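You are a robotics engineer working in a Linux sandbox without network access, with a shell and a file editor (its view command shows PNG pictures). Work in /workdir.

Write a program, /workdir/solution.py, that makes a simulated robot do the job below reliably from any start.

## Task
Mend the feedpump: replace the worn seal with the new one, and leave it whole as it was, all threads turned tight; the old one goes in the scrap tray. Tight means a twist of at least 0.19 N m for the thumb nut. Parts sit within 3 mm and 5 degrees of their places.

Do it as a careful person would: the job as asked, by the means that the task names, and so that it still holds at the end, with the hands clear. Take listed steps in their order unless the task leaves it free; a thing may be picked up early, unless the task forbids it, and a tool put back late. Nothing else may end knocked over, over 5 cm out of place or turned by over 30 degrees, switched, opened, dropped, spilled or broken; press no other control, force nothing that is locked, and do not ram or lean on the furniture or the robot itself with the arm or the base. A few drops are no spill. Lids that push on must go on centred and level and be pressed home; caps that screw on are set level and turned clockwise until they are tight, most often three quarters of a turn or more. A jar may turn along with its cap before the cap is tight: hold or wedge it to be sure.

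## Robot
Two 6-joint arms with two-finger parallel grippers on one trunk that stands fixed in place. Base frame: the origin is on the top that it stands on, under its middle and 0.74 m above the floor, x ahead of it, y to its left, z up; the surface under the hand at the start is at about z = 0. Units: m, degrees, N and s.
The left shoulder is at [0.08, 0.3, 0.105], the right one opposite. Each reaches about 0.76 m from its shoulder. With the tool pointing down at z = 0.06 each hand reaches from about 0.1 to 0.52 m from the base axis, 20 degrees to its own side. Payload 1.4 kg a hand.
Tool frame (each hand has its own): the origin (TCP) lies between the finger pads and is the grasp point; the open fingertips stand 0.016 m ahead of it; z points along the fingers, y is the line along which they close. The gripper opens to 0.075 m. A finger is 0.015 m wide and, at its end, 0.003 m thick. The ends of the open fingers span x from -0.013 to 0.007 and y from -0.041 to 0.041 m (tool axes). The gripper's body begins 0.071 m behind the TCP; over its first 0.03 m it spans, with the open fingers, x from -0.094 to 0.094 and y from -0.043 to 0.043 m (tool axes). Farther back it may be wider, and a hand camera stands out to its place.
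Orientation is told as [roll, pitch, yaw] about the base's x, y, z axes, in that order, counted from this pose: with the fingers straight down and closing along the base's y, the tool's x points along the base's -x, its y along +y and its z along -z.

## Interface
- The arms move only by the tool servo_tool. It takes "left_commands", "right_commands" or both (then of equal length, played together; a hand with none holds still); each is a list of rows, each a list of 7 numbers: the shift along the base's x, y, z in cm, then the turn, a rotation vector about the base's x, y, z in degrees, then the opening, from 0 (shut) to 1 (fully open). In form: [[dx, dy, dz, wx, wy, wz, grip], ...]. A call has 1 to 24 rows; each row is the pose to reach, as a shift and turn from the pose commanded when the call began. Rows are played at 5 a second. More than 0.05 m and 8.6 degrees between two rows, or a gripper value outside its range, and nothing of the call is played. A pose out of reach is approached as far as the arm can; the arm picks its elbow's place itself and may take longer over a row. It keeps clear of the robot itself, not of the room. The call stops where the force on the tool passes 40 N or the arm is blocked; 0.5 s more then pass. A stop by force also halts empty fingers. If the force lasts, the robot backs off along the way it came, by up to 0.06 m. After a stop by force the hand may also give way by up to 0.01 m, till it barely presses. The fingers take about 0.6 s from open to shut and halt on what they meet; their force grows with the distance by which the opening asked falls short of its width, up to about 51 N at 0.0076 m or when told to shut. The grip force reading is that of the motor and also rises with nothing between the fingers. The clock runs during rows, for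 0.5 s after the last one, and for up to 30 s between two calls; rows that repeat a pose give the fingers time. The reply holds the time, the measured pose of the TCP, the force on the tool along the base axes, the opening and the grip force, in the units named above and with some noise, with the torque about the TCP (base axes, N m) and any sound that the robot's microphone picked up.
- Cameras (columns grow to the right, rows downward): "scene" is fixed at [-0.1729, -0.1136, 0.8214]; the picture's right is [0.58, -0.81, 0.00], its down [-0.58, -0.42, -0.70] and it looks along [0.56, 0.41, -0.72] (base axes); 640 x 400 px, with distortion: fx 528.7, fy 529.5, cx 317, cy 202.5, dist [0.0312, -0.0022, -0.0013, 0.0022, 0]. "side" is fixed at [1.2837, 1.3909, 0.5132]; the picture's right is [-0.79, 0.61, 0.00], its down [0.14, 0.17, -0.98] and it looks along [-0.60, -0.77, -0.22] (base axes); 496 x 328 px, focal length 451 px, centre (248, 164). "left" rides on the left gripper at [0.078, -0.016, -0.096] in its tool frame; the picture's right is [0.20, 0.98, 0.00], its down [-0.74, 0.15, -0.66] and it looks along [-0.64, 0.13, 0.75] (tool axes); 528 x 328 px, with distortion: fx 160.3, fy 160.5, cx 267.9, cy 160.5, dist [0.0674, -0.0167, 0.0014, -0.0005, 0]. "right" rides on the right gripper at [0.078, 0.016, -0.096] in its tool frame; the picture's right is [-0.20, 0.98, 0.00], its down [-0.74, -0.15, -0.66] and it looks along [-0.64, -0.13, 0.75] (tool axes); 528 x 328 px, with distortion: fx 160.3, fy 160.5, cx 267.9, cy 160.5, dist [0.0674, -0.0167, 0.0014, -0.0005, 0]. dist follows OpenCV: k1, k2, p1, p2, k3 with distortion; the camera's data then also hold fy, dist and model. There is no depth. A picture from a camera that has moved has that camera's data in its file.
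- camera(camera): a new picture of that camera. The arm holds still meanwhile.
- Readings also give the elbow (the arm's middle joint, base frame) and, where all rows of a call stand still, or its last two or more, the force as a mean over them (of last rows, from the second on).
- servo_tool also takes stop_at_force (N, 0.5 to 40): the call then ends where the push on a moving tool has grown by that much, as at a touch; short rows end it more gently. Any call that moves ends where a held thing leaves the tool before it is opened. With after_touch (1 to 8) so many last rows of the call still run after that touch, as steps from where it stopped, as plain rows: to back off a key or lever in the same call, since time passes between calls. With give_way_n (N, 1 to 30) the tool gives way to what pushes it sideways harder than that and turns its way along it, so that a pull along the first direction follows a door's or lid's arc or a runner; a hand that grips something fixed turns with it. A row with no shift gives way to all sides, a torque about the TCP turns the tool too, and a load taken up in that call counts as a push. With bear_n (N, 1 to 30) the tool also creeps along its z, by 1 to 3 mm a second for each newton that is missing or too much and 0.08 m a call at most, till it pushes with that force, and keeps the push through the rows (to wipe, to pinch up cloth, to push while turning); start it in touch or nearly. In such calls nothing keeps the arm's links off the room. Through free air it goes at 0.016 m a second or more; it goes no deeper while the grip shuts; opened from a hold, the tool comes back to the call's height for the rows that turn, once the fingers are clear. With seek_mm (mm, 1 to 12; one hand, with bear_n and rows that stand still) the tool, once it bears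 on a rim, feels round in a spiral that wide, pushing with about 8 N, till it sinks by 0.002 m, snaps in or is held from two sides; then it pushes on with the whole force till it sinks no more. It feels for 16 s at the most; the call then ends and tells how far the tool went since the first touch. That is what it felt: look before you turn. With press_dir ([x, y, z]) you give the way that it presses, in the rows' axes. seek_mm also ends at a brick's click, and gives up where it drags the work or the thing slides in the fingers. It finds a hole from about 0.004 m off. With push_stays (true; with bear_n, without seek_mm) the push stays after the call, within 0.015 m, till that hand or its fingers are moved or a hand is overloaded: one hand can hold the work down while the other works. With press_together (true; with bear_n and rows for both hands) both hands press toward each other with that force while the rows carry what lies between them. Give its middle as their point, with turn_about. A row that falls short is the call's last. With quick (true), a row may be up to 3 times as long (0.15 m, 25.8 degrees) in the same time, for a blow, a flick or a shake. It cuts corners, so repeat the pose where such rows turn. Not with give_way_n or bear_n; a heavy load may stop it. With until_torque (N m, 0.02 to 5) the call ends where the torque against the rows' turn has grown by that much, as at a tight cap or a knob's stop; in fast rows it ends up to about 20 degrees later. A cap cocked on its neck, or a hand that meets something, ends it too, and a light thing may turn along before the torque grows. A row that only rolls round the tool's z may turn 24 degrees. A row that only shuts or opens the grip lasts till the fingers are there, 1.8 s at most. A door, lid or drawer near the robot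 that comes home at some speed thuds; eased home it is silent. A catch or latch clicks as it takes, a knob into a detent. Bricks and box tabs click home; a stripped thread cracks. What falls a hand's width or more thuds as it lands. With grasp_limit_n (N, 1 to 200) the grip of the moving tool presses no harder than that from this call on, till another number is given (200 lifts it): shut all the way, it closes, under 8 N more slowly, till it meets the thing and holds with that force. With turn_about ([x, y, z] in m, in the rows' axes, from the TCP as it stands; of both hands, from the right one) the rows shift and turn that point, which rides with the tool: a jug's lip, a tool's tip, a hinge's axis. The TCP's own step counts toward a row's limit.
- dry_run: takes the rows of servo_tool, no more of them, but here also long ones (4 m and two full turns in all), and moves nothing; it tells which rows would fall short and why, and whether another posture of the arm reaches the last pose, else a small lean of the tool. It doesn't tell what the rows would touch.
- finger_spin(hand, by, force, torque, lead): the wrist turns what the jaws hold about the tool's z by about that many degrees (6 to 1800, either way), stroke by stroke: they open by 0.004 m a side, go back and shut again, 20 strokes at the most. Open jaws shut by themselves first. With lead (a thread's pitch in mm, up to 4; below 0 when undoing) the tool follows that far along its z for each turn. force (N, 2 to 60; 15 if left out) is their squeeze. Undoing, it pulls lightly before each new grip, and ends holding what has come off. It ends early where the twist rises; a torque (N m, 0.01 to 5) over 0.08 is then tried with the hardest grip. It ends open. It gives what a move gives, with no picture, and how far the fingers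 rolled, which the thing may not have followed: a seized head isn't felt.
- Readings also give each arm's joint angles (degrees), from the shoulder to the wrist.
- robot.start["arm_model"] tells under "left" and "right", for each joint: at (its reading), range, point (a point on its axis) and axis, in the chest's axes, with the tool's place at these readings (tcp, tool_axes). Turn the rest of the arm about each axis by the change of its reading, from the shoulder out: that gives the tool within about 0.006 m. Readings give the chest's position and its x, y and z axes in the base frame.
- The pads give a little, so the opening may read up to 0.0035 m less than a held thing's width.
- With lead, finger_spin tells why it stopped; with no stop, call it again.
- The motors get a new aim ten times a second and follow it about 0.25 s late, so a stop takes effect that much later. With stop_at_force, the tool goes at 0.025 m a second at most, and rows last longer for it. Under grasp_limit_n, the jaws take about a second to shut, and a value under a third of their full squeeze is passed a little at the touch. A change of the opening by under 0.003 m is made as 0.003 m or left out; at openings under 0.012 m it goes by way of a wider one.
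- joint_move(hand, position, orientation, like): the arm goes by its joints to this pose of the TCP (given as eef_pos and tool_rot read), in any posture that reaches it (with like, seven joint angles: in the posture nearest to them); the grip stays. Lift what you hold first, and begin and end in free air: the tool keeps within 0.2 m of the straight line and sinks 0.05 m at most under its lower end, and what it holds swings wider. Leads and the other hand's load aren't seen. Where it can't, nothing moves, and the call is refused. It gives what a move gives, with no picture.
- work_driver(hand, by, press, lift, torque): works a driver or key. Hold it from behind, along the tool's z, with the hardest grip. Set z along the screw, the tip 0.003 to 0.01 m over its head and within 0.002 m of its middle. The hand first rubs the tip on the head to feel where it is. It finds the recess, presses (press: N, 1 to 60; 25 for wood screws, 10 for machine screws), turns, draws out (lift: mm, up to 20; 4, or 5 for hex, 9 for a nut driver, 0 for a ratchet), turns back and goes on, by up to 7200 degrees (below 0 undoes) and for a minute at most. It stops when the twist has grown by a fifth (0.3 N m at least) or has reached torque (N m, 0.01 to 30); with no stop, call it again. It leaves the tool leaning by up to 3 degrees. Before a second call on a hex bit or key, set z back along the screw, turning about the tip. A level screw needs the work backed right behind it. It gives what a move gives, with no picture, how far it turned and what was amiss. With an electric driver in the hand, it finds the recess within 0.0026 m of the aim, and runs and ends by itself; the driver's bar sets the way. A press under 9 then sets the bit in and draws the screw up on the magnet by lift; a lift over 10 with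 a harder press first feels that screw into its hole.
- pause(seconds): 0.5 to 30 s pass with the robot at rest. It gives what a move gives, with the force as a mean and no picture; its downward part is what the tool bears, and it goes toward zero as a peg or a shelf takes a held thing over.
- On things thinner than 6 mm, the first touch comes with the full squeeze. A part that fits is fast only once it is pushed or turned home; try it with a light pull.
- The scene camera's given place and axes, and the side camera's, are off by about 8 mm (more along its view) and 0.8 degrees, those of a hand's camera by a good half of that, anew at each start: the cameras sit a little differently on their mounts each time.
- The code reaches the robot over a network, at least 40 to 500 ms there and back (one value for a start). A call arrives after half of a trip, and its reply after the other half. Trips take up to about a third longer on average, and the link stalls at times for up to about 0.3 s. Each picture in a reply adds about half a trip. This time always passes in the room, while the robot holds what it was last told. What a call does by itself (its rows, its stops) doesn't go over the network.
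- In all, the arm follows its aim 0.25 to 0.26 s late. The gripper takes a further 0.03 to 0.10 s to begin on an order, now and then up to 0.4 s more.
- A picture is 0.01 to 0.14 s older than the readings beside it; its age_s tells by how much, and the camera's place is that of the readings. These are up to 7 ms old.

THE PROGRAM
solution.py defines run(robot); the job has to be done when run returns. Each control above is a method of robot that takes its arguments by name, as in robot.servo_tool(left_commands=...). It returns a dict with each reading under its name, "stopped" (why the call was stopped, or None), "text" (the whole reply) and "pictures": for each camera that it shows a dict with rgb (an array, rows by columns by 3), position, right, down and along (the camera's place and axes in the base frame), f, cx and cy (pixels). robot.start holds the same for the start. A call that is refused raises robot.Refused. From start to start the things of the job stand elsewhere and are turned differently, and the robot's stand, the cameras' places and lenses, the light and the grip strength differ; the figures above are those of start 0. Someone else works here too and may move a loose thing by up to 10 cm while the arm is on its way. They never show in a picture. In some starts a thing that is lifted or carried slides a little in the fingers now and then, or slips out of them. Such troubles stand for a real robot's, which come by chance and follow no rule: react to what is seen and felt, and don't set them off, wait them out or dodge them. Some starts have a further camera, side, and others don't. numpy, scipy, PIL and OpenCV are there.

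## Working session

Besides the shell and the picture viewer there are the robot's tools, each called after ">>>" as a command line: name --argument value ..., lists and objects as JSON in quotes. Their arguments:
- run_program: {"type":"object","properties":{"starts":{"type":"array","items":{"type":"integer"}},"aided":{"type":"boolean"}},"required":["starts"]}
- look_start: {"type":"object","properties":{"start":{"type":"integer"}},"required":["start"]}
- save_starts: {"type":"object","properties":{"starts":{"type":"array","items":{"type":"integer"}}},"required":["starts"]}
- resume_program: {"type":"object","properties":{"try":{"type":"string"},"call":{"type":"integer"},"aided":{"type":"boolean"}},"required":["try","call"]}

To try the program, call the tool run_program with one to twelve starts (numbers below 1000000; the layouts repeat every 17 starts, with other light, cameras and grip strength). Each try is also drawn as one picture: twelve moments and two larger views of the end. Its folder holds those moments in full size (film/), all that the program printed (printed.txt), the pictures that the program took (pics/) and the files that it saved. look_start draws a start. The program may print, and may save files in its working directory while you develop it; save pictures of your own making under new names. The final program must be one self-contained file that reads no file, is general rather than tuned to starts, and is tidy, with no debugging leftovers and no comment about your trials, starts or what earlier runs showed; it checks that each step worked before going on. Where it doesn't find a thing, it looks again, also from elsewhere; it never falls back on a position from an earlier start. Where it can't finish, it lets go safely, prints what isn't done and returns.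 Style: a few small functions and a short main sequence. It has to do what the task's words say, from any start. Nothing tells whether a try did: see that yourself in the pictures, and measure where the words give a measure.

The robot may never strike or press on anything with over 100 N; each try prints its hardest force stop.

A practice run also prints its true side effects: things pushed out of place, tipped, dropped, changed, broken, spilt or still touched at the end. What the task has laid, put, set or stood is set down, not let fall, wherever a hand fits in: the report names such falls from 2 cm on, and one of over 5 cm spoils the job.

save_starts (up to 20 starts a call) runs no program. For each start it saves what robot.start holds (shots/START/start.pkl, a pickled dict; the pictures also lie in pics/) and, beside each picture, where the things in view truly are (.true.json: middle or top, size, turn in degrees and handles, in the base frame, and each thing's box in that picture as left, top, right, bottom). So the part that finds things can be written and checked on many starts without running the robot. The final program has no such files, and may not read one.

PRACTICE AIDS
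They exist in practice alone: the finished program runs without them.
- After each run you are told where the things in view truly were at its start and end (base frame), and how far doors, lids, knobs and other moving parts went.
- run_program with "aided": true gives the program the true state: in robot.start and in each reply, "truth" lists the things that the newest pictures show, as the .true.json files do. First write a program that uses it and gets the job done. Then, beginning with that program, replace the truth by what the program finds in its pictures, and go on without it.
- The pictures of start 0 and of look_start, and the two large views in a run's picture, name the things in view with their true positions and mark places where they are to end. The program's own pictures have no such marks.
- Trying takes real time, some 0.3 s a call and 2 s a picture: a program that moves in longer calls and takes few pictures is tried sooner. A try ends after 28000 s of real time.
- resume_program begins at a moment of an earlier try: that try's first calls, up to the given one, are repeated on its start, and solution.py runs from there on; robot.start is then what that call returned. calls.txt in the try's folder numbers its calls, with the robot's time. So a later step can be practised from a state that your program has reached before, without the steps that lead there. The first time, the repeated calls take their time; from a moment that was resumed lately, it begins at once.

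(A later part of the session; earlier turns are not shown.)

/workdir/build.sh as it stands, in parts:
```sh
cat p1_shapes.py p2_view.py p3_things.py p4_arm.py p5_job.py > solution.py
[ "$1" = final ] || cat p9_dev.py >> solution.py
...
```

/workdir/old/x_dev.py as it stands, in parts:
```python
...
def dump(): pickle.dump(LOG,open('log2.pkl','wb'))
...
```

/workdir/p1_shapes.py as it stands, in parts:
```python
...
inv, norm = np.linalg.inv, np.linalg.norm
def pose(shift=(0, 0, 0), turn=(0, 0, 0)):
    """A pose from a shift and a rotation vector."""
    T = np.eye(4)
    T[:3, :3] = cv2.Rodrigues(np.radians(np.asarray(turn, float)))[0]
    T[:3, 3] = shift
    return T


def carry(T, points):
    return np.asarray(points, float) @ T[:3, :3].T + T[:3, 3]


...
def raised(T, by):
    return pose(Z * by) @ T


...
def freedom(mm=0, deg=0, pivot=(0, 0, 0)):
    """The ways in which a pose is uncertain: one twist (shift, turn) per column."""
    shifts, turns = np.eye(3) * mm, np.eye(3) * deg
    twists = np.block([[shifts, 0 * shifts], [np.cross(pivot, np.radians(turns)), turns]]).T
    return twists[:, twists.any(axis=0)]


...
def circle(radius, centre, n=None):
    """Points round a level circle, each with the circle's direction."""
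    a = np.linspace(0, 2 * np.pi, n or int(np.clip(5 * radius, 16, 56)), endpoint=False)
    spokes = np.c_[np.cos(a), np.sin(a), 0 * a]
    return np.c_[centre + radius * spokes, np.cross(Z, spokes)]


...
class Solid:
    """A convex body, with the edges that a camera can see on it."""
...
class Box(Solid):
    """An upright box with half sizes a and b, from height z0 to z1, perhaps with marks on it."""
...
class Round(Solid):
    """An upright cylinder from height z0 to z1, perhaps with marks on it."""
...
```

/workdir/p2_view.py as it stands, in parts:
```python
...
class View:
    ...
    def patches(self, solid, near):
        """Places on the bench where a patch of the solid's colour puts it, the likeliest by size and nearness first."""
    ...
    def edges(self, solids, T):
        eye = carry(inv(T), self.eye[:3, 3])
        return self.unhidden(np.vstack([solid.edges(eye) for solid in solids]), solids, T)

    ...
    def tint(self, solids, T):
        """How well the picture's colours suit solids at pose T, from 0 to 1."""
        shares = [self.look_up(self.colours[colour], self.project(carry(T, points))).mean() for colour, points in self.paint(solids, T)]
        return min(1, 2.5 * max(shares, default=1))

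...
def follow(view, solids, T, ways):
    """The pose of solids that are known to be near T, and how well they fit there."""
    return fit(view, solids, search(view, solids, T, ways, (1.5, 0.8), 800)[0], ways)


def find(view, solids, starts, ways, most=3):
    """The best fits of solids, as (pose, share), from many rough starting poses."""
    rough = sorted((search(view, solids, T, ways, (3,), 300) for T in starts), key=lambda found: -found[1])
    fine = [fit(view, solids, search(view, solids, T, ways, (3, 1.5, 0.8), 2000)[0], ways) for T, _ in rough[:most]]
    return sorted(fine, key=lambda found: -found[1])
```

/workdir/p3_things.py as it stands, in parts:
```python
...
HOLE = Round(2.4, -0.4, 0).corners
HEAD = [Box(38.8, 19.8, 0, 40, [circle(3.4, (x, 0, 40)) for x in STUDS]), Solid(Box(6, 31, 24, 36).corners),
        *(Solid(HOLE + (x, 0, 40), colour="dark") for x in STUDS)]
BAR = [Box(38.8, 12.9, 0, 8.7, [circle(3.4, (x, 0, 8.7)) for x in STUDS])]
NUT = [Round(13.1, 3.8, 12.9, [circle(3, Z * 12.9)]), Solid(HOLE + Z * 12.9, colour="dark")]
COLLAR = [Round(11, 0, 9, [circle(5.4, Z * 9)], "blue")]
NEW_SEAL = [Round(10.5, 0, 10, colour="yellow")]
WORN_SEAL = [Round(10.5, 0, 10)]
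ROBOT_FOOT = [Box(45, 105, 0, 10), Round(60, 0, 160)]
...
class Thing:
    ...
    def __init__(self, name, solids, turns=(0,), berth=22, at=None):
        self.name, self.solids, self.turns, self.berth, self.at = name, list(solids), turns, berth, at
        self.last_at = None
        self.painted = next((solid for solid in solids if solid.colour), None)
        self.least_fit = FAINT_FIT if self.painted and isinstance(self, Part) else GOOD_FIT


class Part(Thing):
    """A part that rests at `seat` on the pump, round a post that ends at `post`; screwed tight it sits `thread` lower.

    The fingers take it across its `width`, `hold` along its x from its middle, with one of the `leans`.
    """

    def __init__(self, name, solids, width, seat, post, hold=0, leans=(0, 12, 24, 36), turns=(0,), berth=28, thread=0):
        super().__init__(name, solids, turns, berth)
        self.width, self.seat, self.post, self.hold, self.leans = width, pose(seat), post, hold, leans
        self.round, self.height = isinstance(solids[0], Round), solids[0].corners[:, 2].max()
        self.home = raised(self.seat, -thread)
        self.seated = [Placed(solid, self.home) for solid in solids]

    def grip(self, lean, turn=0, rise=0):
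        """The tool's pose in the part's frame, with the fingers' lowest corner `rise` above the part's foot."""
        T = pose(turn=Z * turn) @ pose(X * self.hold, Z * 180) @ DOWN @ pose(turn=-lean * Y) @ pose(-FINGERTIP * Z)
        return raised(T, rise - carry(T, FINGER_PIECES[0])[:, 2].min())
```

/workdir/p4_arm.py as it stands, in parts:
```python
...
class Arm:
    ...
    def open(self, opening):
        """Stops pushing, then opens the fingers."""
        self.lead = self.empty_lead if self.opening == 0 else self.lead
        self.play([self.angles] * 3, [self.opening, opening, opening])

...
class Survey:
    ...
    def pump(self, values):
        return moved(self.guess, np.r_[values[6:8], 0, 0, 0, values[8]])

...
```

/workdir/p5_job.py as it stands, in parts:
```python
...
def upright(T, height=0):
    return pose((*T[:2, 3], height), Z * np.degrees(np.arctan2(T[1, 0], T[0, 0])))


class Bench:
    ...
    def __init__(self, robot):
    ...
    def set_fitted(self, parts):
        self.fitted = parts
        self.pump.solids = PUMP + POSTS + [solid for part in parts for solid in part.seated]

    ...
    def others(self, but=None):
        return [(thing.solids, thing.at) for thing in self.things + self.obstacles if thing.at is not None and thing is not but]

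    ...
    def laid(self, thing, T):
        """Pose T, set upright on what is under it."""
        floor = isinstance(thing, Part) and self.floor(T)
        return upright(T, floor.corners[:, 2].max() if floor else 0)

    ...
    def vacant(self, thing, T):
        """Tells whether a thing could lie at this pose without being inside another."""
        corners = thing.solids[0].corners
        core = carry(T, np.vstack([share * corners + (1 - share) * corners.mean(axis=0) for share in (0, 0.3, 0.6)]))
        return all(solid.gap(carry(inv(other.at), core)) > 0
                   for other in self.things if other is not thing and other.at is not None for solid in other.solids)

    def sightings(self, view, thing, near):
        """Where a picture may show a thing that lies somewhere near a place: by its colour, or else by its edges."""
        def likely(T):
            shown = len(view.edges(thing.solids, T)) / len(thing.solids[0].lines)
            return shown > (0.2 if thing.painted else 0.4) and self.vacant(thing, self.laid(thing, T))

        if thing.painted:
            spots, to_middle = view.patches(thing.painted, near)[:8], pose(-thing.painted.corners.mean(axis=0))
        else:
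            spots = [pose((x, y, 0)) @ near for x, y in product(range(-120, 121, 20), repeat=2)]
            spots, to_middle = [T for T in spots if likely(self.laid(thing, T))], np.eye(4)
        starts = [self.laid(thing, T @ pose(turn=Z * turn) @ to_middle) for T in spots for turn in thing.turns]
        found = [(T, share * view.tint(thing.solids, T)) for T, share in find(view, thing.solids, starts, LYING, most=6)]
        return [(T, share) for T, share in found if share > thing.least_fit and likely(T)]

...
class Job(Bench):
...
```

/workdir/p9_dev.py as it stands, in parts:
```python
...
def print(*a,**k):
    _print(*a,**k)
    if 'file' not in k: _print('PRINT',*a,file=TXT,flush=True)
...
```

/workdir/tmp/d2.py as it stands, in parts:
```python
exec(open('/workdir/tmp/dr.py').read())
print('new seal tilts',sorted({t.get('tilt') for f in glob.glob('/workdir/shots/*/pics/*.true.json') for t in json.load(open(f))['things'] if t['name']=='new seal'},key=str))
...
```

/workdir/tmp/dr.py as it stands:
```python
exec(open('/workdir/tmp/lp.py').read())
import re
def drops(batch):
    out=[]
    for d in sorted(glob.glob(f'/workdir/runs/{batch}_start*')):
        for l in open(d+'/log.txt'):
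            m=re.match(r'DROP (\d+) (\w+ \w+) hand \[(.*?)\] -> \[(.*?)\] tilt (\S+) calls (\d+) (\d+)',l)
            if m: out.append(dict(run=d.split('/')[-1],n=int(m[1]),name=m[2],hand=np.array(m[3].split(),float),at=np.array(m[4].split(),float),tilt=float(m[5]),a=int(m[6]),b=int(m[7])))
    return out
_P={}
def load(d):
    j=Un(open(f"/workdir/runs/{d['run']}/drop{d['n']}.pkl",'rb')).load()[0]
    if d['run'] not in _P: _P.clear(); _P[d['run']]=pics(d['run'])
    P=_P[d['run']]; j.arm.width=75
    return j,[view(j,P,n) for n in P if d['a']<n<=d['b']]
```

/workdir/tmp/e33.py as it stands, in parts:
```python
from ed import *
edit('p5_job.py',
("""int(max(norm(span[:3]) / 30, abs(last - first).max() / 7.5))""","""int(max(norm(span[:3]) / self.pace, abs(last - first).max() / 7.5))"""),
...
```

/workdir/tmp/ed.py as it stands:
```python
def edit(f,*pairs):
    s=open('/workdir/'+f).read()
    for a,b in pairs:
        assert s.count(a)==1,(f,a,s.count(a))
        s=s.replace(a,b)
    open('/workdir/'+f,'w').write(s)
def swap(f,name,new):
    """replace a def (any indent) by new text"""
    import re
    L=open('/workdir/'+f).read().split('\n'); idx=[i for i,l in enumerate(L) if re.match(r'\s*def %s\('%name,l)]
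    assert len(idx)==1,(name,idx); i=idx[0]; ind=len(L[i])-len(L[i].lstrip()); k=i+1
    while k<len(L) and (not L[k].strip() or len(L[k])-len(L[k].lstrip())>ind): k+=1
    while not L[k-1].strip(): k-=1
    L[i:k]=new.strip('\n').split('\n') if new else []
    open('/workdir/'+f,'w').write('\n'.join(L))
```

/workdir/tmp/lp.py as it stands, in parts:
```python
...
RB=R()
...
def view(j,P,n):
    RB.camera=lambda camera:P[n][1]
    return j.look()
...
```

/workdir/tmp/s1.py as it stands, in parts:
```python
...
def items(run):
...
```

View /workdir/tmp/o.png

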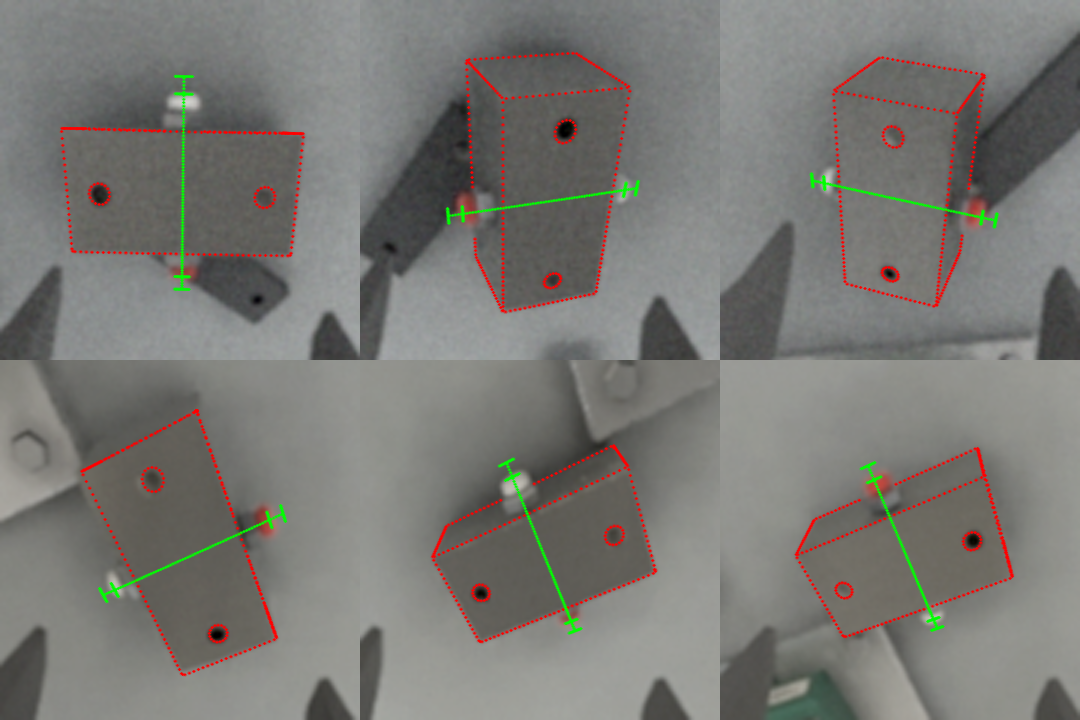

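```bash
cd /workdir; mkdir -p old/v024; cp p?_*.py old/v024/; cd tmp; cat > e34.py <<'E'
from ed import *
edit('p3_things.py',
("Solid(Box(6, 31, 24, 36).corners)","Solid(Box(6, 34, 24, 36).corners)"),
("""NUT = [Round(13.1, 3.8, 12.9, [circle(3, Z * 12.9)]), Solid(HOLE + Z * 12.9, colour="dark")]""",
"""NUT = [Round(13.1, 3.8, 12.9, [circle(3, Z * 12.9)]), Round(8.6, 0, 3.8, [circle(3, 0 * Z)]),
       *(Solid(HOLE + Z * z, colour="dark") for z in (12.9, 0.4))]"""),
("WORN_SEAL = [Round(10.5, 0, 10)]","""WORN_SEAL = [Round(10.5, 0, 10, [circle(4.5, Z * 10)], "tan")]"""),
("""        self.last_at = None
""","""        self.last_at, self.tips = None, [0]
"""),
("""turns=(0,), berth=28, thread=0):
        super().__init__(name, solids, turns, berth)
""","""turns=(0,), berth=28, thread=0):
        super().__init__(name, solids, turns, berth)
"""),
("""        self.home = raised(self.seat, -thread)
""","""        self.home, self.middle = raised(self.seat, -thread), Z * self.height / 2
        self.tips = [0, 90, 180] if thread else [0, 90] if self.round else [0]
"""),
("""

class Part(Thing):""","""
    def tipped(self, angle):
        \"\"\"Its pose when it is tipped by this angle about its y axis and stands on the origin.\"\"\"
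        T = pose(turn=angle * Y)
        corners = carry(T, np.vstack([solid.corners for solid in self.solids]))
        return pose(-corners.min(axis=0) * Z - carry(T, self.solids[0].corners).mean(axis=0) * X) @ T


class Part(Thing):"""))
swap('p5_job.py','sightings','''
    def guesses(self, view, thing, near):
        """Rough poses of a thing that is somewhere near a place, in groups: the poses, how uncertain they are, how usual."""
        if thing.painted:
            spots, to_middle = view.patches(thing.painted, near)[:8], pose(-thing.painted.corners.mean(axis=0))
        else:
            spots, to_middle = [pose((x, y, 0)) @ upright(near) for x, y in product(range(-120, 121, 20), repeat=2)], np.eye(4)
            spots = [T for T in spots if self.possible(view, thing, self.laid(thing, T))]
        for tip in thing.tips:
            rest = thing.tipped(tip)
            starts = [self.laid(thing, T @ pose(turn=Z * turn) @ to_middle) @ rest
                      for T in spots for turn in (range(0, 360, 45) if tip == 90 else thing.turns)]
            yield starts, freedom(abs(rest[:3, :3].T) @ (12, 12, 1), abs(rest[:3, :3].T) @ (0.3, 0.3, 15)), 0.95 if tip else 1
        if isinstance(thing, Part):
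            seat = self.pump.at @ thing.seat
            yield [seat], freedom(1.5), 1
            askew = [raised(seat, thing.post - thing.seat[2, 3] - depth) for depth in (0, 8, 16)]
            yield askew, freedom((3, 3, 4), (15, 15, 5), thing.middle), 0.85
            if not thing.round:
                yield starts, freedom((12, 12, 4), 10, thing.middle), 0.85

    def possible(self, view, thing, T):
        """Tells whether a picture would show enough of a thing at this pose, and whether there is room for it."""
        shown = len(view.edges(thing.solids, T)) / len(thing.solids[0].lines)
        return shown > (0.2 if thing.painted else 0.4) and self.vacant(thing, T)

    def evidence(self, view, thing, T, share):
        return share * view.tint(thing.solids, T) if self.possible(view, thing, T) else 0

    def sightings(self, view, thing, near):
        """The poses at which a picture may show a thing: each with how clearly it does so, and how usual that pose is."""
        found = [(T, self.evidence(view, thing, T, share), usual) for starts, ways, usual in self.guesses(view, thing, near)
                 for T, share in find(view, thing.solids, starts, ways, most=4)]
        return [one for one in found if one[1] > thing.least_fit]
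''')
E
python3 e34.py; cat > d3.py <<'E'
exec(open('/workdir/tmp/dr.py').read())
half=int(sys.argv[1]); only=sys.argv[2:]
D=drops('024'); runs=sorted({d['run'] for d in D}); res=[]
for d in D:
    key=d['run'][9:]+'.%d'%d['n']
    if runs.index(d['run'])%2!=half or d['at'][2]<0 or only and key not in only: continue
    j0,vs=load(d); RB.start=None; j=Job(RB); j.arm=j0.arm; j.pump.at=j0.pump.at; j.tray.at=j0.tray.at; j.obstacles=j0.obstacles
    A=lambda q:[*q.nuts,q.bar,q.head,q.collar,q.worn_seal,q.new_seal]; M=dict(zip(A(j0),A(j)))
    for o,p in M.items(): p.at=o.at
    j.things=[j.pump,j.tray]+[M[o] for o in j0.things if o in M]; j.set_fitted([M[o] for o in j0.fitted])
    part=next(p for p in A(j) if p.name==d['name'] and p not in j.things and p not in j.fitted)
    for v in vs: v.screens=v.screens[:1]+j.others()
    near=j.pump.at@pose(d['hand']); t0=time.time(); C=[]
    for v in vs: C+=j.sightings(v,part,near)
    out=[]
    for T,s,usual in C:
        sh=[j.evidence(v,part,*follow(v,part.solids,T,freedom(2,1.5,part.middle))) for v in vs]
        q=inv(j.pump.at)@T; out.append((carry(q,part.middle),np.degrees(np.arccos(np.clip(q[2,2],-1,1))),usual,np.array(sh),s))
    out.sort(key=lambda o:-np.sort(o[3])[-3:].sum()*o[2]); res.append((key,d,out))
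    sym=lambda a:min(a,180-a) if part not in j.nuts else a
    good=lambda o:norm(o[0]-d['at'])<9 and abs(sym(o[1])-sym(d['tilt']))<15
    g=next((o for o in out if good(o)),None); b=next((o for o in out if not good(o)),None)
    f=lambda o:'-' if o is None else '%s t%.0f u%.2f %.2f'%((o[0]-d['at']).round().astype(int),o[1],o[2],np.sort(o[3])[-3:].sum()*o[2])
    print('OK ' if out and good(out[0]) else 'BAD',key,d['name'].split()[1],'z%d t%d'%(d['at'][2],d['tilt']),'|',f(g),'|',f(b),'| %d %.0fs'%(len(C),time.time()-t0),flush=True)
pickle.dump(res,open('/workdir/tmp/d3_%d.pkl'%half,'wb'))
E
export OMP_NUM_THREADS=1 OPENBLAS_NUM_THREADS=1; (timeout 560 python3 d3.py 0 > d3_0.txt 2>&1 &) ; timeout 560 python3 d3.py 1 > d3_1.txt 2>&1; sleep 5; cat d3_0.txt d3_1.txt
```

```text
OK  0.1 nut z7 t0 | [ 3 -5  0] t0 u1.00 1.77 | [-1 -2  0] t180 u0.95 1.02 | 17 21s
BAD 0.2 nut z7 t0 | [9 1 1] t0 u1.00 1.69 | [ 9 -1  0] t0 u1.00 1.70 | 17 19s
OK  0.3 bar z107 t0 | [ 2  0 -1] t0 u1.00 1.71 | [ 4  2 10] t10 u0.85 1.16 | 12 23s
OK  0.4 bar z5 t180 | [ 7 -2 -1] t0 u1.00 2.35 | [ 7 -1  1] t17 u0.85 1.88 | 31 68s
BAD 0.5 head z82 t0 | - | [11  4 42] t63 u0.85 0.77 | 6 19s
OK  0.6 head z25 t18 | [ 6 -1  0] t18 u0.85 1.55 | [10 -2 -5] t0 u1.00 1.04 | 15 38s
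OK  0.7 collar z5 t180 | [-1 -2 -2] t0 u1.00 2.63 | [-8 -3 -1] t0 u1.00 2.61 | 30 18s
OK  0.8 seal z13 t0 | [0 1 0] t0 u1.00 2.12 | [-45 127  -3] t90 u0.95 1.45 | 14 16s
OK  10.1 nut z127 t25 | [0 1 5] t25 u0.85 2.06 | [ -24  160 -113] t90 u0.95 0.93 | 13 9s
OK  15.1 nut z7 t0 | [-1  2  0] t0 u1.00 1.86 | [1 1 0] t180 u0.95 1.00 | 15 20s
OK  3.1 nut z7 t0 | [ 0  3 -1] t0 u1.00 2.40 | [ 0 -2  0] t180 u0.95 1.38 | 25 26s
OK  3.2 nut z15 t0 | [-2  2  0] t0 u1.00 2.39 | [-4  2 -1] t180 u0.95 1.33 | 15 20s
OK  3.3 bar z12 t11 | [ 4 -1 -7] t0 u1.00 2.40 | [ 3 -2 -9] t0 u1.00 2.33 | 11 57s
BAD 3.4 head z82 t0 | - | [ 38 207 -69] t42 u0.85 1.23 | 15 23s
BAD 3.5 head z82 t0 | - | [ 36 195 -48] t26 u0.85 1.15 | 13 23s
BAD 3.6 collar z85 t0 | - | - | 0 3s
OK  3.7 collar z11 t90 | [-3  1  0] t90 u0.95 2.55 | [-2 -9 -7] t0 u1.00 1.36 | 23 15s
OK  3.8 seal z13 t180 | [-1 -1  0] t0 u1.00 2.62 | [-3 -1  5] t90 u0.95 1.84 | 32 24s
BAD 8.1 nut z7 t180 | [-1 -1 -1] t180 u0.95 1.99 | [ 0  2 -1] t0 u1.00 2.21 | 25 25s
OK  8.2 nut z128 t29 | [ 2 -1  2] t31 u0.85 2.03 | [  91  -85 -114] t0 u1.00 0.79 | 8 8s
OK  1.1 nut z7 t0 | [ 0  1 -1] t0 u1.00 2.19 | [-1  2  0] t180 u0.95 1.23 | 16 21s
BAD 1.2 nut z13 t90 | - | [-187  195    0] t90 u0.95 0.73 | 7 10s
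OK  1.3 bar z107 t0 | [-1  0 -1] t0 u1.00 1.96 | [ 5  1 13] t12 u0.85 1.23 | 9 22s
OK  1.4 bar z107 t0 | [ 0  0 -1] t0 u1.00 1.79 | [4 3 9] t8 u0.85 1.26 | 9 23s
BAD 1.5 head z82 t0 | - | [ 3 -3 51] t4 u0.85 0.47 | 6 18s
OK  1.6 head z134 t7 | [2 1 0] t7 u0.85 1.97 | - | 9 20s
BAD 14.1 nut z7 t180 | [ 3 -1  0] t180 u0.95 2.28 | [ 4  1 -1] t0 u1.00 2.41 | 27 27s
OK  14.2 nut z7 t0 | [0 2 0] t0 u1.00 2.43 | [1 2 0] t180 u0.95 1.42 | 12 21s
OK  14.3 bar z107 t0 | [1 1 0] t0 u1.00 1.97 | [ 5  4 13] t10 u0.85 1.29 | 11 23s
OK  14.4 bar z5 t180 | [-1 -1  0] t0 u1.00 2.71 | [ 1 -1  5] t17 u0.85 2.05 | 40 52s
OK  14.5 head z141 t11 | [ 1  1 -1] t11 u0.85 2.06 | [-215   85 -118] t26 u0.85 0.67 | 10 20s
OK  2.1 nut z7 t0 | [ 0  0 -1] t0 u1.00 2.05 | [-120  -14   -1] t0 u1.00 1.22 | 16 21s
OK  2.2 nut z7 t180 | [0 1 0] t180 u0.95 1.53 | [-1  1 -1] t0 u1.00 1.46 | 13 19s
OK  2.3 bar z107 t0 | [2 1 0] t0 u1.00 1.31 | [11  6 26] t18 u0.85 0.63 | 3 19s
OK  2.4 bar z5 t0 | [ 0 -1 -1] t0 u1.00 2.01 | [1 0 0] t24 u0.85 1.58 | 13 53s
BAD 2.5 head z82 t0 | - | [ 72  33 -61] t0 u1.00 0.31 | 2 19s
BAD 2.6 head z82 t0 | - | [-27 -94 -73] t29 u0.85 0.43 | 6 20s
OK  2.7 collar z5 t180 | [-2  4 -1] t0 u1.00 2.35 | [-1  6  5] t90 u0.95 1.72 | 30 18s
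OK  4.1 nut z7 t0 | [ 2 -1 -1] t0 u1.00 2.02 | [ 78 143   8] t0 u1.00 1.07 | 16 21s
OK  4.3 bar z107 t0 | [1 1 0] t0 u1.00 1.54 | [ -64  214 -102] t32 u0.85 1.26 | 12 23s
OK  4.4 bar z107 t0 | [0 1 0] t0 u1.00 1.45 | [ 3 -2 11] t11 u0.85 1.05 | 10 22s
BAD 4.5 head z82 t0 | - | [ 98 247 -67] t13 u0.85 0.67 | 5 20s
OK  4.6 head z20 t0 | [ 7 -2  0] t0 u1.00 2.13 | [112  71  93] t30 u0.85 0.69 | 10 37s
```

```bash
cd /workdir && ls && wc -l p*.py && cat build.sh && cat dev.json && cat p1_shapes.py
```

```text
build.sh
dev.json
mont.py
old
p1_shapes.py
p2_view.py
p3_things.py
p4_arm.py
p5_job.py
p9_dev.py
pics
runs
shots
solution.py
start0
tmp
  153 p1_shapes.py
  177 p2_view.py
   84 p3_things.py
  204 p4_arm.py
  653 p5_job.py
  130 p9_dev.py
 1401 total
cat p1_shapes.py p2_view.py p3_things.py p4_arm.py p5_job.py > solution.py
[ "$1" = final ] || cat p9_dev.py >> solution.py
python3 -c "import ast;ast.parse(open('solution.py').read())"
{"code":"/workdir/tmp/x2.py"}
"""Replaces the feed pump's worn seal with the new one, with one arm guided by its hand camera.

Lengths are in mm, angles in degrees, poses are 4 x 4 matrices.
"""
from functools import cache, partial
from itertools import chain, product

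import cv2
import numpy as np
from scipy.optimize import least_squares
from scipy.spatial import ConvexHull
from scipy.spatial.transform import Rotation

# ---------------------------------------------------------------- geometry

X, Y, Z = np.eye(3)
inv, norm = np.linalg.inv, np.linalg.norm


def pose(shift=(0, 0, 0), turn=(0, 0, 0)):
    """A pose from a shift and a rotation vector."""
    T = np.eye(4)
    T[:3, :3] = cv2.Rodrigues(np.radians(np.asarray(turn, float)))[0]
    T[:3, 3] = shift
    return T


def carry(T, points):
    return np.asarray(points, float) @ T[:3, :3].T + T[:3, 3]


def unit(v):
    return v / np.maximum(norm(v, axis=-1, keepdims=True), 1e-9)


def difference(A, B):
    """The shift and turn, in base axes, that take pose B to pose A."""
    return np.r_[A[:3, 3] - B[:3, 3], Rotation.from_matrix(A[:3, :3] @ B[:3, :3].T).as_rotvec(degrees=True)]


def moved(T, step):
    """Pose T after such a shift and turn."""
    return pose(T[:3, 3] + step[:3], step[3:]) @ pose(-T[:3, 3]) @ T


def raised(T, by):
    return pose(Z * by) @ T


def apart(A, B):
    """The level distance between two poses."""
    return norm((A - B)[:2, 3])


def freedom(mm=0, deg=0, pivot=(0, 0, 0)):
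    """The ways in which a pose is uncertain: one twist (shift, turn) per column."""
    shifts, turns = np.eye(3) * mm, np.eye(3) * deg
    twists = np.block([[shifts, 0 * shifts], [np.cross(pivot, np.radians(turns)), turns]]).T
    return twists[:, twists.any(axis=0)]


def segment(a, b, pitch=2.0):
    """Points along a straight edge, each with the edge's direction."""
    a, b = np.asarray(a, float), np.asarray(b, float)
    n = max(1, round(norm(b - a) / pitch))
    return np.c_[a + np.outer((np.arange(n) + 0.5) / n, b - a), np.tile(unit(b - a), (n, 1))]


def circle(radius, centre, n=None):
    """Points round a level circle, each with the circle's direction."""
    a = np.linspace(0, 2 * np.pi, n or int(np.clip(5 * radius, 16, 56)), endpoint=False)
    spokes = np.c_[np.cos(a), np.sin(a), 0 * a]
    return np.c_[centre + radius * spokes, np.cross(Z, spokes)]


def carry_edges(T, edges):
    return np.c_[carry(T, edges[:, :3]), edges[:, 3:] @ T[:3, :3].T]


# ---------------------------------------------------------------- shapes

class Solid:
    """A convex body, with the edges that a camera can see on it."""

    def __init__(self, corners, lines=(), colour=None):
        self.corners, self.lines, self.colour = np.asarray(corners, float), np.reshape(lines, (-1, 6)), colour
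        hull = ConvexHull(self.corners)
        self.planes = np.unique(hull.equations.round(6), axis=0)
        pairs = {tuple(sorted(pair)) for a, b, c in hull.simplices for pair in ((a, b), (b, c), (c, a))}
        wire = np.vstack([self.corners] + [segment(*self.corners[[a, b]], 3)[:, :3] for a, b in sorted(pairs)])
        self.wire = wire[np.unique(np.floor(wire / 3), axis=0, return_index=True)[1]]

    def edges(self, eye):
        return self.lines

    def surface(self, rng, n=600):
        middle = self.corners.mean(axis=0)
        rays = rng.standard_normal((n, 3)) * np.ptp(self.corners, axis=0)
        depth = -(self.planes[:, :3] @ middle + self.planes[:, 3])
        return middle + rays / (rays @ self.planes[:, :3].T / depth).max(axis=1)[:, None]

    def gap(self, points):
        return (self.planes[:, :3] @ points.T + self.planes[:, 3:]).max(axis=0).min()

    def hides(self, points, eye, skin=0.3):
        normals, offsets = self.planes[:, :3].T, self.planes[:, 3] + skin
        start, end = points @ normals + offsets, eye @ normals + offsets
        crossing = start / np.where(start == end, 1e-9, start - end)
        enter = np.where(start > 0, np.where(end > 0, 2, crossing), 0).max(axis=1)
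        leave = np.where((start <= 0) & (end > 0), crossing, 1).min(axis=1)
        return enter < leave


class Box(Solid):
    """An upright box with half sizes a and b, from height z0 to z1, perhaps with marks on it."""

    def __init__(self, a, b, z0, z1, marks=(), colour=None):
        c = [(x, y, z) for x in (-a, a) for y in (-b, b) for z in (z0, z1)]
        lines = [segment(c[i], c[i + k]) for i in range(8) for k in (1, 2, 4) if not i & k]
        super().__init__(c, np.vstack([*lines, *marks]), colour)


class Round(Solid):
    """An upright cylinder from height z0 to z1, perhaps with marks on it."""

    def __init__(self, radius, z0, z1, marks=(), colour=None):
        self.radius, self.ends = radius, (z0, z1)
        corners = np.vstack([circle(radius, Z * z, 20)[:, :3] for z in self.ends])
        super().__init__(corners, np.vstack([*(circle(radius, Z * z) for z in self.ends), *marks]), colour)

    def edges(self, eye):
        graze = np.arccos(min(1, self.radius / max(np.hypot(*eye[:2]), 1e-9)))
        sides = [segment(*[(self.radius * np.cos(a), self.radius * np.sin(a), z) for z in self.ends], 1.5)
                 for a in np.arctan2(eye[1], eye[0]) + np.array([graze, -graze])]
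        return np.vstack([self.lines] + sides)


class Placed(Solid):
    """A copy of a solid at pose T."""

    def __init__(self, solid, T):
        super().__init__(carry(T, solid.corners))
        self.solid, self.at = solid, T

    def edges(self, eye):
        return carry_edges(self.at, self.solid.edges(carry(inv(self.at), eye)))


def gap_between(solids, T, others, U):
    """The free space between solids at pose T and others at pose U; below 0 where they overlap."""
    mine, theirs = (np.vstack([solid.wire for solid in group]) for group in (solids, others))
    mine, theirs = carry(inv(U) @ T, mine), carry(inv(T) @ U, theirs)
    return min(*(solid.gap(mine) for solid in others), *(solid.gap(theirs) for solid in solids))
```

```bash
cd /workdir && cat p2_view.py
```

```text
# ---------------------------------------------------------------- pictures

class View:
    """One picture with its lens. `eye` is the camera's pose, `screens` are (solids, pose) that may hide things."""

    def __init__(self, picture):
        self.rgb = np.asarray(picture["rgb"], np.float32)
        self.size = np.array(self.rgb.shape[1::-1])
        self.f = np.array([picture["f"], picture.get("fy", picture["f"])])
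        self.centre = np.array([picture["cx"], picture["cy"]])
        self.dist = np.array(picture.get("dist", np.zeros(5)), float)
        self.eye, self.screens, self.blurred = pose(1000 * np.array(picture["position"])), [], {}
        self.eye[:3, :3] = Rotation.from_matrix(np.array([picture[k] for k in ("right", "down", "along")]).T).as_matrix()
        self.lines, self.colours = edge_maps(self.rgb), colour_maps(self.rgb)

    def project(self, points):
        """The pixels of points in the base frame; those out of view land far outside."""
        points = carry(inv(self.eye), points)
        x, y = (points[..., i] / np.maximum(points[..., 2], 1e-3) for i in (0, 1))
        k1, k2, p1, p2, k3 = self.dist
        r2 = np.minimum(x * x + y * y, 3.5)
        gain = 1 + r2 * (k1 + r2 * (k2 + r2 * k3))
        u, v = x * gain + 2 * p1 * x * y + p2 * (r2 + 2 * x * x), y * gain + 2 * p2 * x * y + p1 * (r2 + 2 * y * y)
        return np.clip(np.stack([u, v], -1) * self.f + self.centre, -9999, 9999)

    def patches(self, solid, near):
        """Places on the bench where a patch of the solid's colour puts it, the likeliest by size and nearness first."""
        _, _, stats, middles = cv2.connectedComponentsWithStats((self.colours[solid.colour] > 0.5).astype(np.uint8))
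        lens = np.array([[self.f[0], 0, self.centre[0]], [0, self.f[1], self.centre[1]], [0, 0, 1]])
        rays = np.c_[cv2.undistortPoints(middles[:, None], lens, self.dist)[:, 0], np.ones(len(middles))] @ self.eye[:3, :3].T
        depths = (solid.corners[:, 2].mean() - self.eye[2, 3]) / np.minimum(rays[:, 2], -0.01)
        spots = (self.eye[:3, 3] + rays * depths[:, None]) * (1, 1, 0)
        sizes = stats[:, cv2.CC_STAT_AREA] * (depths / self.f[0]) ** 2 / np.ptp(solid.corners[:, :2], axis=0).prod()
        odd = np.abs(np.log(sizes)) + norm(spots - near[:3, 3], axis=1) / 200
        return [pose(spots[k]) for k in np.argsort(odd) if k and stats[k, cv2.CC_STAT_AREA] > 3 and norm(spots[k]) < 900]

    def look_up(self, image, pixels, *layer):
        u, v = (np.clip(pixels[..., i] + 0.5, 0, self.size[i] - 1).astype(int) for i in (0, 1))
        return image[(*layer, v, u)]

    def maps(self, blur):
        if blur not in self.blurred:
            self.blurred[blur] = (np.array([cv2.GaussianBlur(m, (0, 0), blur) for m in self.lines]),
                                  {name: cv2.GaussianBlur(m, (0, 0), blur) for name, m in self.colours.items()})
        return self.blurred[blur]

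    def unhidden(self, points, solids, T):
        """Those points, on solids at pose T, that the picture shows."""
        pixels = self.project(carry(T, points[:, :3]))
        points = points[((pixels > 3) & (pixels < self.size - 4)).all(axis=1)]
        for others, U in [(solids, T)] + [screen for screen in self.screens if screen[0] is not solids]:
            to_theirs, eye = inv(U) @ T, carry(inv(U), self.eye[:3, 3])
            for solid in others:
                if solid.gap(eye[None]) > 0:
                    points = points[~solid.hides(carry(to_theirs, points[:, :3]), eye)]
        return points

    def edges(self, solids, T):
        eye = carry(inv(T), self.eye[:3, 3])
        return self.unhidden(np.vstack([solid.edges(eye) for solid in solids]), solids, T)

    def paint(self, solids, T):
        """The colour of each coloured solid in view, with points on its visible faces."""
        rng = np.random.default_rng(0)
        paint = [(solid.colour, self.unhidden(solid.surface(rng), solids, T)[:80]) for solid in solids if solid.colour]
        return [(colour, points) for colour, points in paint if len(points) > 3]

    def tint(self, solids, T):
        """How well the picture's colours suit solids at pose T, from 0 to 1."""
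        shares = [self.look_up(self.colours[colour], self.project(carry(T, points))).mean() for colour, points in self.paint(solids, T)]
        return min(1, 2.5 * max(shares, default=1))

    def flow(self, points, T, ways):
        """The pixels of points at pose T, and how they move with each of the ways."""
        moves = ways[:3].T[:, None] + np.cross(np.radians(ways[3:].T)[:, None], points)
        pixels = self.project(carry(T, points))
        return pixels, ((self.project(carry(T, points + 0.01 * moves)) - pixels) / 0.01).transpose(1, 2, 0)

    def normals(self, edges, T):
        along = self.project(carry(T, edges[:, :3] + 0.01 * edges[:, 3:])) - self.project(carry(T, edges[:, :3]))
        return unit(along)[:, ::-1] * (1, -1)

    def match(self, pixels, normals, reach):
        """For each edge point, the offset to the likeliest edge in the picture and how clear that edge is."""
        offsets = np.arange(-2.5 * reach - 0.5, 2.5 * reach + 0.6, 0.5)
        spots, along = pixels[:, None] + normals[:, None] * offsets[:, None], normals[:, ::-1] * (1, -1)
        step = sum(side * cv2.remap(self.rgb, (spots + (0.6 * side * normals + t * along)[:, None]).astype(np.float32), None,
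                                    cv2.INTER_CUBIC, borderMode=cv2.BORDER_REPLICATE) for side in (-1, 1) for t in (-1, 0, 1))
        contrast = norm(step, axis=-1) / 3 ** 1.5
        left, middle, right = contrast[:, :-2], contrast[:, 1:-1], contrast[:, 2:]
        clear = np.where((middle >= left) & (middle > right), middle ** 2 / (middle ** 2 + 36), 0)
        best = np.argmax(clear * np.sqrt(middle) * np.exp(-0.5 * (offsets[1:-1] / reach) ** 2), axis=1)
        a, b, c, clear = (m[np.arange(len(best)), best] for m in (left, middle, right, clear))
        return offsets[1:-1][best] + np.clip(0.25 * (a - c) / np.minimum(a - 2 * b + c, -1e-6), -0.25, 0.25), clear


def colour_maps(rgb):
    """How much each pixel looks like each of the colours of the job, from 0 to 1."""
    logs, grey = np.log(cv2.GaussianBlur(rgb, (0, 0), 0.7) + 12), np.clip(rgb.mean(axis=-1), 12, 255)
    warm, lush = logs[..., 0] - logs[..., 2], logs[..., 1] - logs[..., 0]
    warm, lush = warm - np.median(warm), lush - np.median(lush)

    def above(value, low, high):
        return np.clip((value - low) / (high - low), 0, 1)
    return {"green": above(lush, 0.12, 0.35) * above(warm + lush, -0.08, 0.02),
            "red": above(-lush, 0.45, 0.8),
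            "tan": above(warm, 0.12, 0.28) * above(-warm, -0.75, -0.6) * above(lush, -0.35, -0.25),
            "yellow": above(warm + lush, 0.3, 0.55) * above(lush, -0.42, -0.32),
            "blue": above(-warm - lush, 0.3, 0.6),
            "dark": above(cv2.medianBlur(grey.astype(np.uint8), 21) / grey, 1.2, 1.7)}


def edge_maps(rgb):
    """How clear an edge is at each pixel, for eight directions of its normal."""
    smooth = cv2.GaussianBlur(rgb, (0, 0), 0.7)
    gx, gy = (cv2.Sobel(smooth, -1, dx, 1 - dx) / 8 for dx in (1, 0))
    maps = np.array([norm(gx * np.cos(a) + gy * np.sin(a), axis=-1) for a in np.arange(8) * np.pi / 8])
    return ((maps - 0.8 * maps.mean(axis=0)) / (maps.max(axis=0) + 8)).astype(np.float32)


def search(view, solids, T, ways, blurs, tries):
    """Samples poses of solids round T, from coarse to fine, for the best match of edges and colours. Also gives its score."""
    rng, n = np.random.default_rng(0), ways.shape[1]
    amount, spread, score = np.zeros(n), np.eye(n), 0.0
    for blur in blurs:
        edges = rng.permutation(view.edges(solids, T))[:200]
        if len(edges) < 20:
            return T, 0.0
        lines, colours = view.maps(blur)
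        normals, (pixels, flow) = view.normals(edges, T), view.flow(edges[:, :3], T, ways)
        bins = np.round(np.arctan2(normals[:, 1], normals[:, 0]) * 8 / np.pi).astype(int) % 8
        paint = [(colours[colour], *view.flow(points, T, ways)) for colour, points in view.paint(solids, T)]
        step = np.zeros(n)
        for _ in range(3):
            steps = np.vstack([step, step + rng.standard_normal((tries, n)) @ spread.T])
            scores = view.look_up(lines, pixels + np.tensordot(steps, flow, (1, 2)), bins).mean(axis=1) * (1 + blur)
            for image, spots, moves in paint:
                scores += 0.5 * view.look_up(image, spots + np.tensordot(steps, moves, (1, 2))).mean(axis=1) / len(paint)
            scores -= 0.004 * ((amount + steps) ** 2).sum(axis=1)
            step, score = steps[np.argmax(scores)], scores.max()
            spread = np.linalg.cholesky(np.cov(steps[np.argsort(-scores)[:max(tries // 40, 12)]].T) + 1e-4 * np.eye(n))
        amount += step
        T = T @ pose(*(ways @ step).reshape(2, 3))
        spread = 1.5 * spread + 0.1 * np.eye(n)
    return T, float(score)


def fit(view, solids, T, ways):
    """Refines the pose T of solids along the given ways. Also gives the share of their edges that it found."""
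    amount = np.zeros(ways.shape[1])
    for reach in (2, 1.5, 1, 0.7, 0.7):
        edges = view.edges(solids, T)
        if len(edges) < 20:
            return T, 0.0
        normals, (pixels, flow) = view.normals(edges, T), view.flow(edges[:, :3], T, ways)
        offset, clear = view.match(pixels, normals, reach)
        J, step = np.einsum("ni,nik->nk", normals, flow), 0 * amount
        for _ in range(5):
            weight = 2 * clear / (1 + ((offset - J @ step) / (0.6 * reach)) ** 2) ** 2
            step = np.linalg.solve(J.T * weight @ J + np.eye(len(step)), J.T @ (weight * offset) - amount)
        amount += step
        T = T @ pose(*(ways @ step).reshape(2, 3))
    return T, float(np.mean(clear * (np.abs(offset - J @ step) < 0.7)))


def follow(view, solids, T, ways):
    """The pose of solids that are known to be near T, and how well they fit there."""
    return fit(view, solids, search(view, solids, T, ways, (1.5, 0.8), 800)[0], ways)


def find(view, solids, starts, ways, most=3):
    """The best fits of solids, as (pose, share), from many rough starting poses."""
    rough = sorted((search(view, solids, T, ways, (3,), 300) for T in starts), key=lambda found: -found[1])
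    fine = [fit(view, solids, search(view, solids, T, ways, (3, 1.5, 0.8), 2000)[0], ways) for T, _ in rough[:most]]
    return sorted(fine, key=lambda found: -found[1])
```

```bash
cd /workdir && cat p3_things.py
```

```text
# ---------------------------------------------------------------- the things of the job

DOWN = np.diag([-1.0, 1.0, -1.0, 1.0])
FULL_OPENING, FINGERTIP = 75, 16
FINGER_OUTLINE = np.array([[5.5, 23.2, -49.9], [5.4, 7.4, -11.7], [5.2, 4.7, 4.2], [5.2, 2.3, 17], [3.2, 0.2, 16],
                           [-5.9, 0.2, 16], [-16.8, 0, 3.5], [-48.3, 2, -32]])
FINGER_KNEE = [[5.4, 0, -12], [5.4, 7.6, -12], [-31, 0, -12], [-31, 7.6, -12]]
FINGER_PIECES = (FINGER_KNEE + [[5.3, 0, 16.5], [5.3, 2.5, 16.5], [-6, 0, 16.5], [-6, 2.5, 16.5]],
                 FINGER_KNEE + [[7, 0, -70], [7, 32, -70], [-65, 0, -55], [-65, 26, -55]])
GRIPPER_BODY = Box(94, 48, -125, -64)


@cache
def gripper(width):
    """The gripper's solids in the tool's frame, at this opening."""
    return [Solid((piece + Y * width / 2) * (1, side, 1)) for piece in FINGER_PIECES for side in (1, -1)] + [GRIPPER_BODY]


def finger_outline(width):
    """The fingers' edges as the hand camera sees them, on a token body that hides nothing."""
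    outlines = [(FINGER_OUTLINE + Y * width / 2) * (1, side, 1) for side in (1, -1)]
    lines = [segment(a, b, 3) for outline in outlines for a, b in zip(outline, outline[1:])]
    return [Solid([0 * X, 0.1 * X, 0.1 * Y, 0.1 * Z], np.vstack(lines))]


# The pump's frame: x along the line of its studs, y toward its motor, z up from the bench.
STUDS, STUD_TOP, PLUNGER_TOP, PLATE_TOP, TRAY_FLOOR = (28, -28), 126, 95.3, 8.2, 4
PUMP = [Box(84.3, 54.3, 0, PLATE_TOP), Box(47.3, 32.8, PLATE_TOP, 40, colour="green"), Box(43.9, 26, 40, 46),
        Box(38.8, 19.9, 46, 62.4, colour="tan"), Placed(Round(16.9, 33, 92.8), pose(Z * 28, -90 * X))]
POSTS = [Solid(Round(radius, z0, z1).corners + X * x) for x, radius, z0, z1 in
         [(0, 11.5, 62, 70), (0, 4.5, 70, PLUNGER_TOP), *((x, 2.5, 62, STUD_TOP) for x in STUDS)]]
QUARTERS = [pose(turn=Z * turn) for turn in range(0, 360, 90)]
TRAY_RIM = np.vstack([carry_edges(T, segment((54, -47, 25), (54, 47, 25))) for T in QUARTERS])
TRAY = [Solid(Box(54, 54, 0, TRAY_FLOOR).corners, TRAY_RIM, "red")] + [Solid(carry(T, Box(2, 54, 0, 25).corners + 52 * X)) for T in QUARTERS]
HOLE = Round(2.4, -0.4, 0).corners
HEAD = [Box(38.8, 19.8, 0, 40, [circle(3.4, (x, 0, 40)) for x in STUDS]), Solid(Box(6, 34, 24, 36).corners),
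        *(Solid(HOLE + (x, 0, 40), colour="dark") for x in STUDS)]
BAR = [Box(38.8, 12.9, 0, 8.7, [circle(3.4, (x, 0, 8.7)) for x in STUDS])]
NUT = [Round(13.1, 3.8, 12.9, [circle(3, Z * 12.9)]), Round(8.6, 0, 3.8, [circle(3, 0 * Z)]),
       *(Solid(HOLE + Z * z, colour="dark") for z in (12.9, 0.4))]
COLLAR = [Round(11, 0, 9, [circle(5.4, Z * 9)], "blue")]
NEW_SEAL = [Round(10.5, 0, 10, colour="yellow")]
WORN_SEAL = [Round(10.5, 0, 10, [circle(4.5, Z * 10)], "tan")]
ROBOT_FOOT = [Box(45, 105, 0, 10), Round(60, 0, 160)]
MAST = [Round(55, 0, 400)]
GOOD_FIT, FAINT_FIT = 0.42, 0.27


class Thing:
    """Something on the bench. `turns` are the headings to try when looking for it, `berth` the room to leave round it."""

    def __init__(self, name, solids, turns=(0,), berth=22, at=None):
        self.name, self.solids, self.turns, self.berth, self.at = name, list(solids), turns, berth, at
        self.last_at, self.tips = None, [0]
        self.painted = next((solid for solid in solids if solid.colour), None)
        self.least_fit = FAINT_FIT if self.painted and isinstance(self, Part) else GOOD_FIT

    def tipped(self, angle):
        """Its pose when it is tipped by this angle about its y axis and stands on the origin."""
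        T = pose(turn=angle * Y)
        corners = carry(T, np.vstack([solid.corners for solid in self.solids]))
        return pose(-corners.min(axis=0) * Z - carry(T, self.solids[0].corners).mean(axis=0) * X) @ T


class Part(Thing):
    """A part that rests at `seat` on the pump, round a post that ends at `post`; screwed tight it sits `thread` lower.

    The fingers take it across its `width`, `hold` along its x from its middle, with one of the `leans`.
    """

    def __init__(self, name, solids, width, seat, post, hold=0, leans=(0, 12, 24, 36), turns=(0,), berth=28, thread=0):
        super().__init__(name, solids, turns, berth)
        self.width, self.seat, self.post, self.hold, self.leans = width, pose(seat), post, hold, leans
        self.round, self.height = isinstance(solids[0], Round), solids[0].corners[:, 2].max()
        self.home, self.middle = raised(self.seat, -thread), Z * self.height / 2
        self.tips = [0, 90, 180] if thread else [0, 90] if self.round else [0]
        self.seated = [Placed(solid, self.home) for solid in solids]

    def grip(self, lean, turn=0, rise=0):
        """The tool's pose in the part's frame, with the fingers' lowest corner `rise` above the part's foot."""
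        T = pose(turn=Z * turn) @ pose(X * self.hold, Z * 180) @ DOWN @ pose(turn=-lean * Y) @ pose(-FINGERTIP * Z)
        return raised(T, rise - carry(T, FINGER_PIECES[0])[:, 2].min())
```

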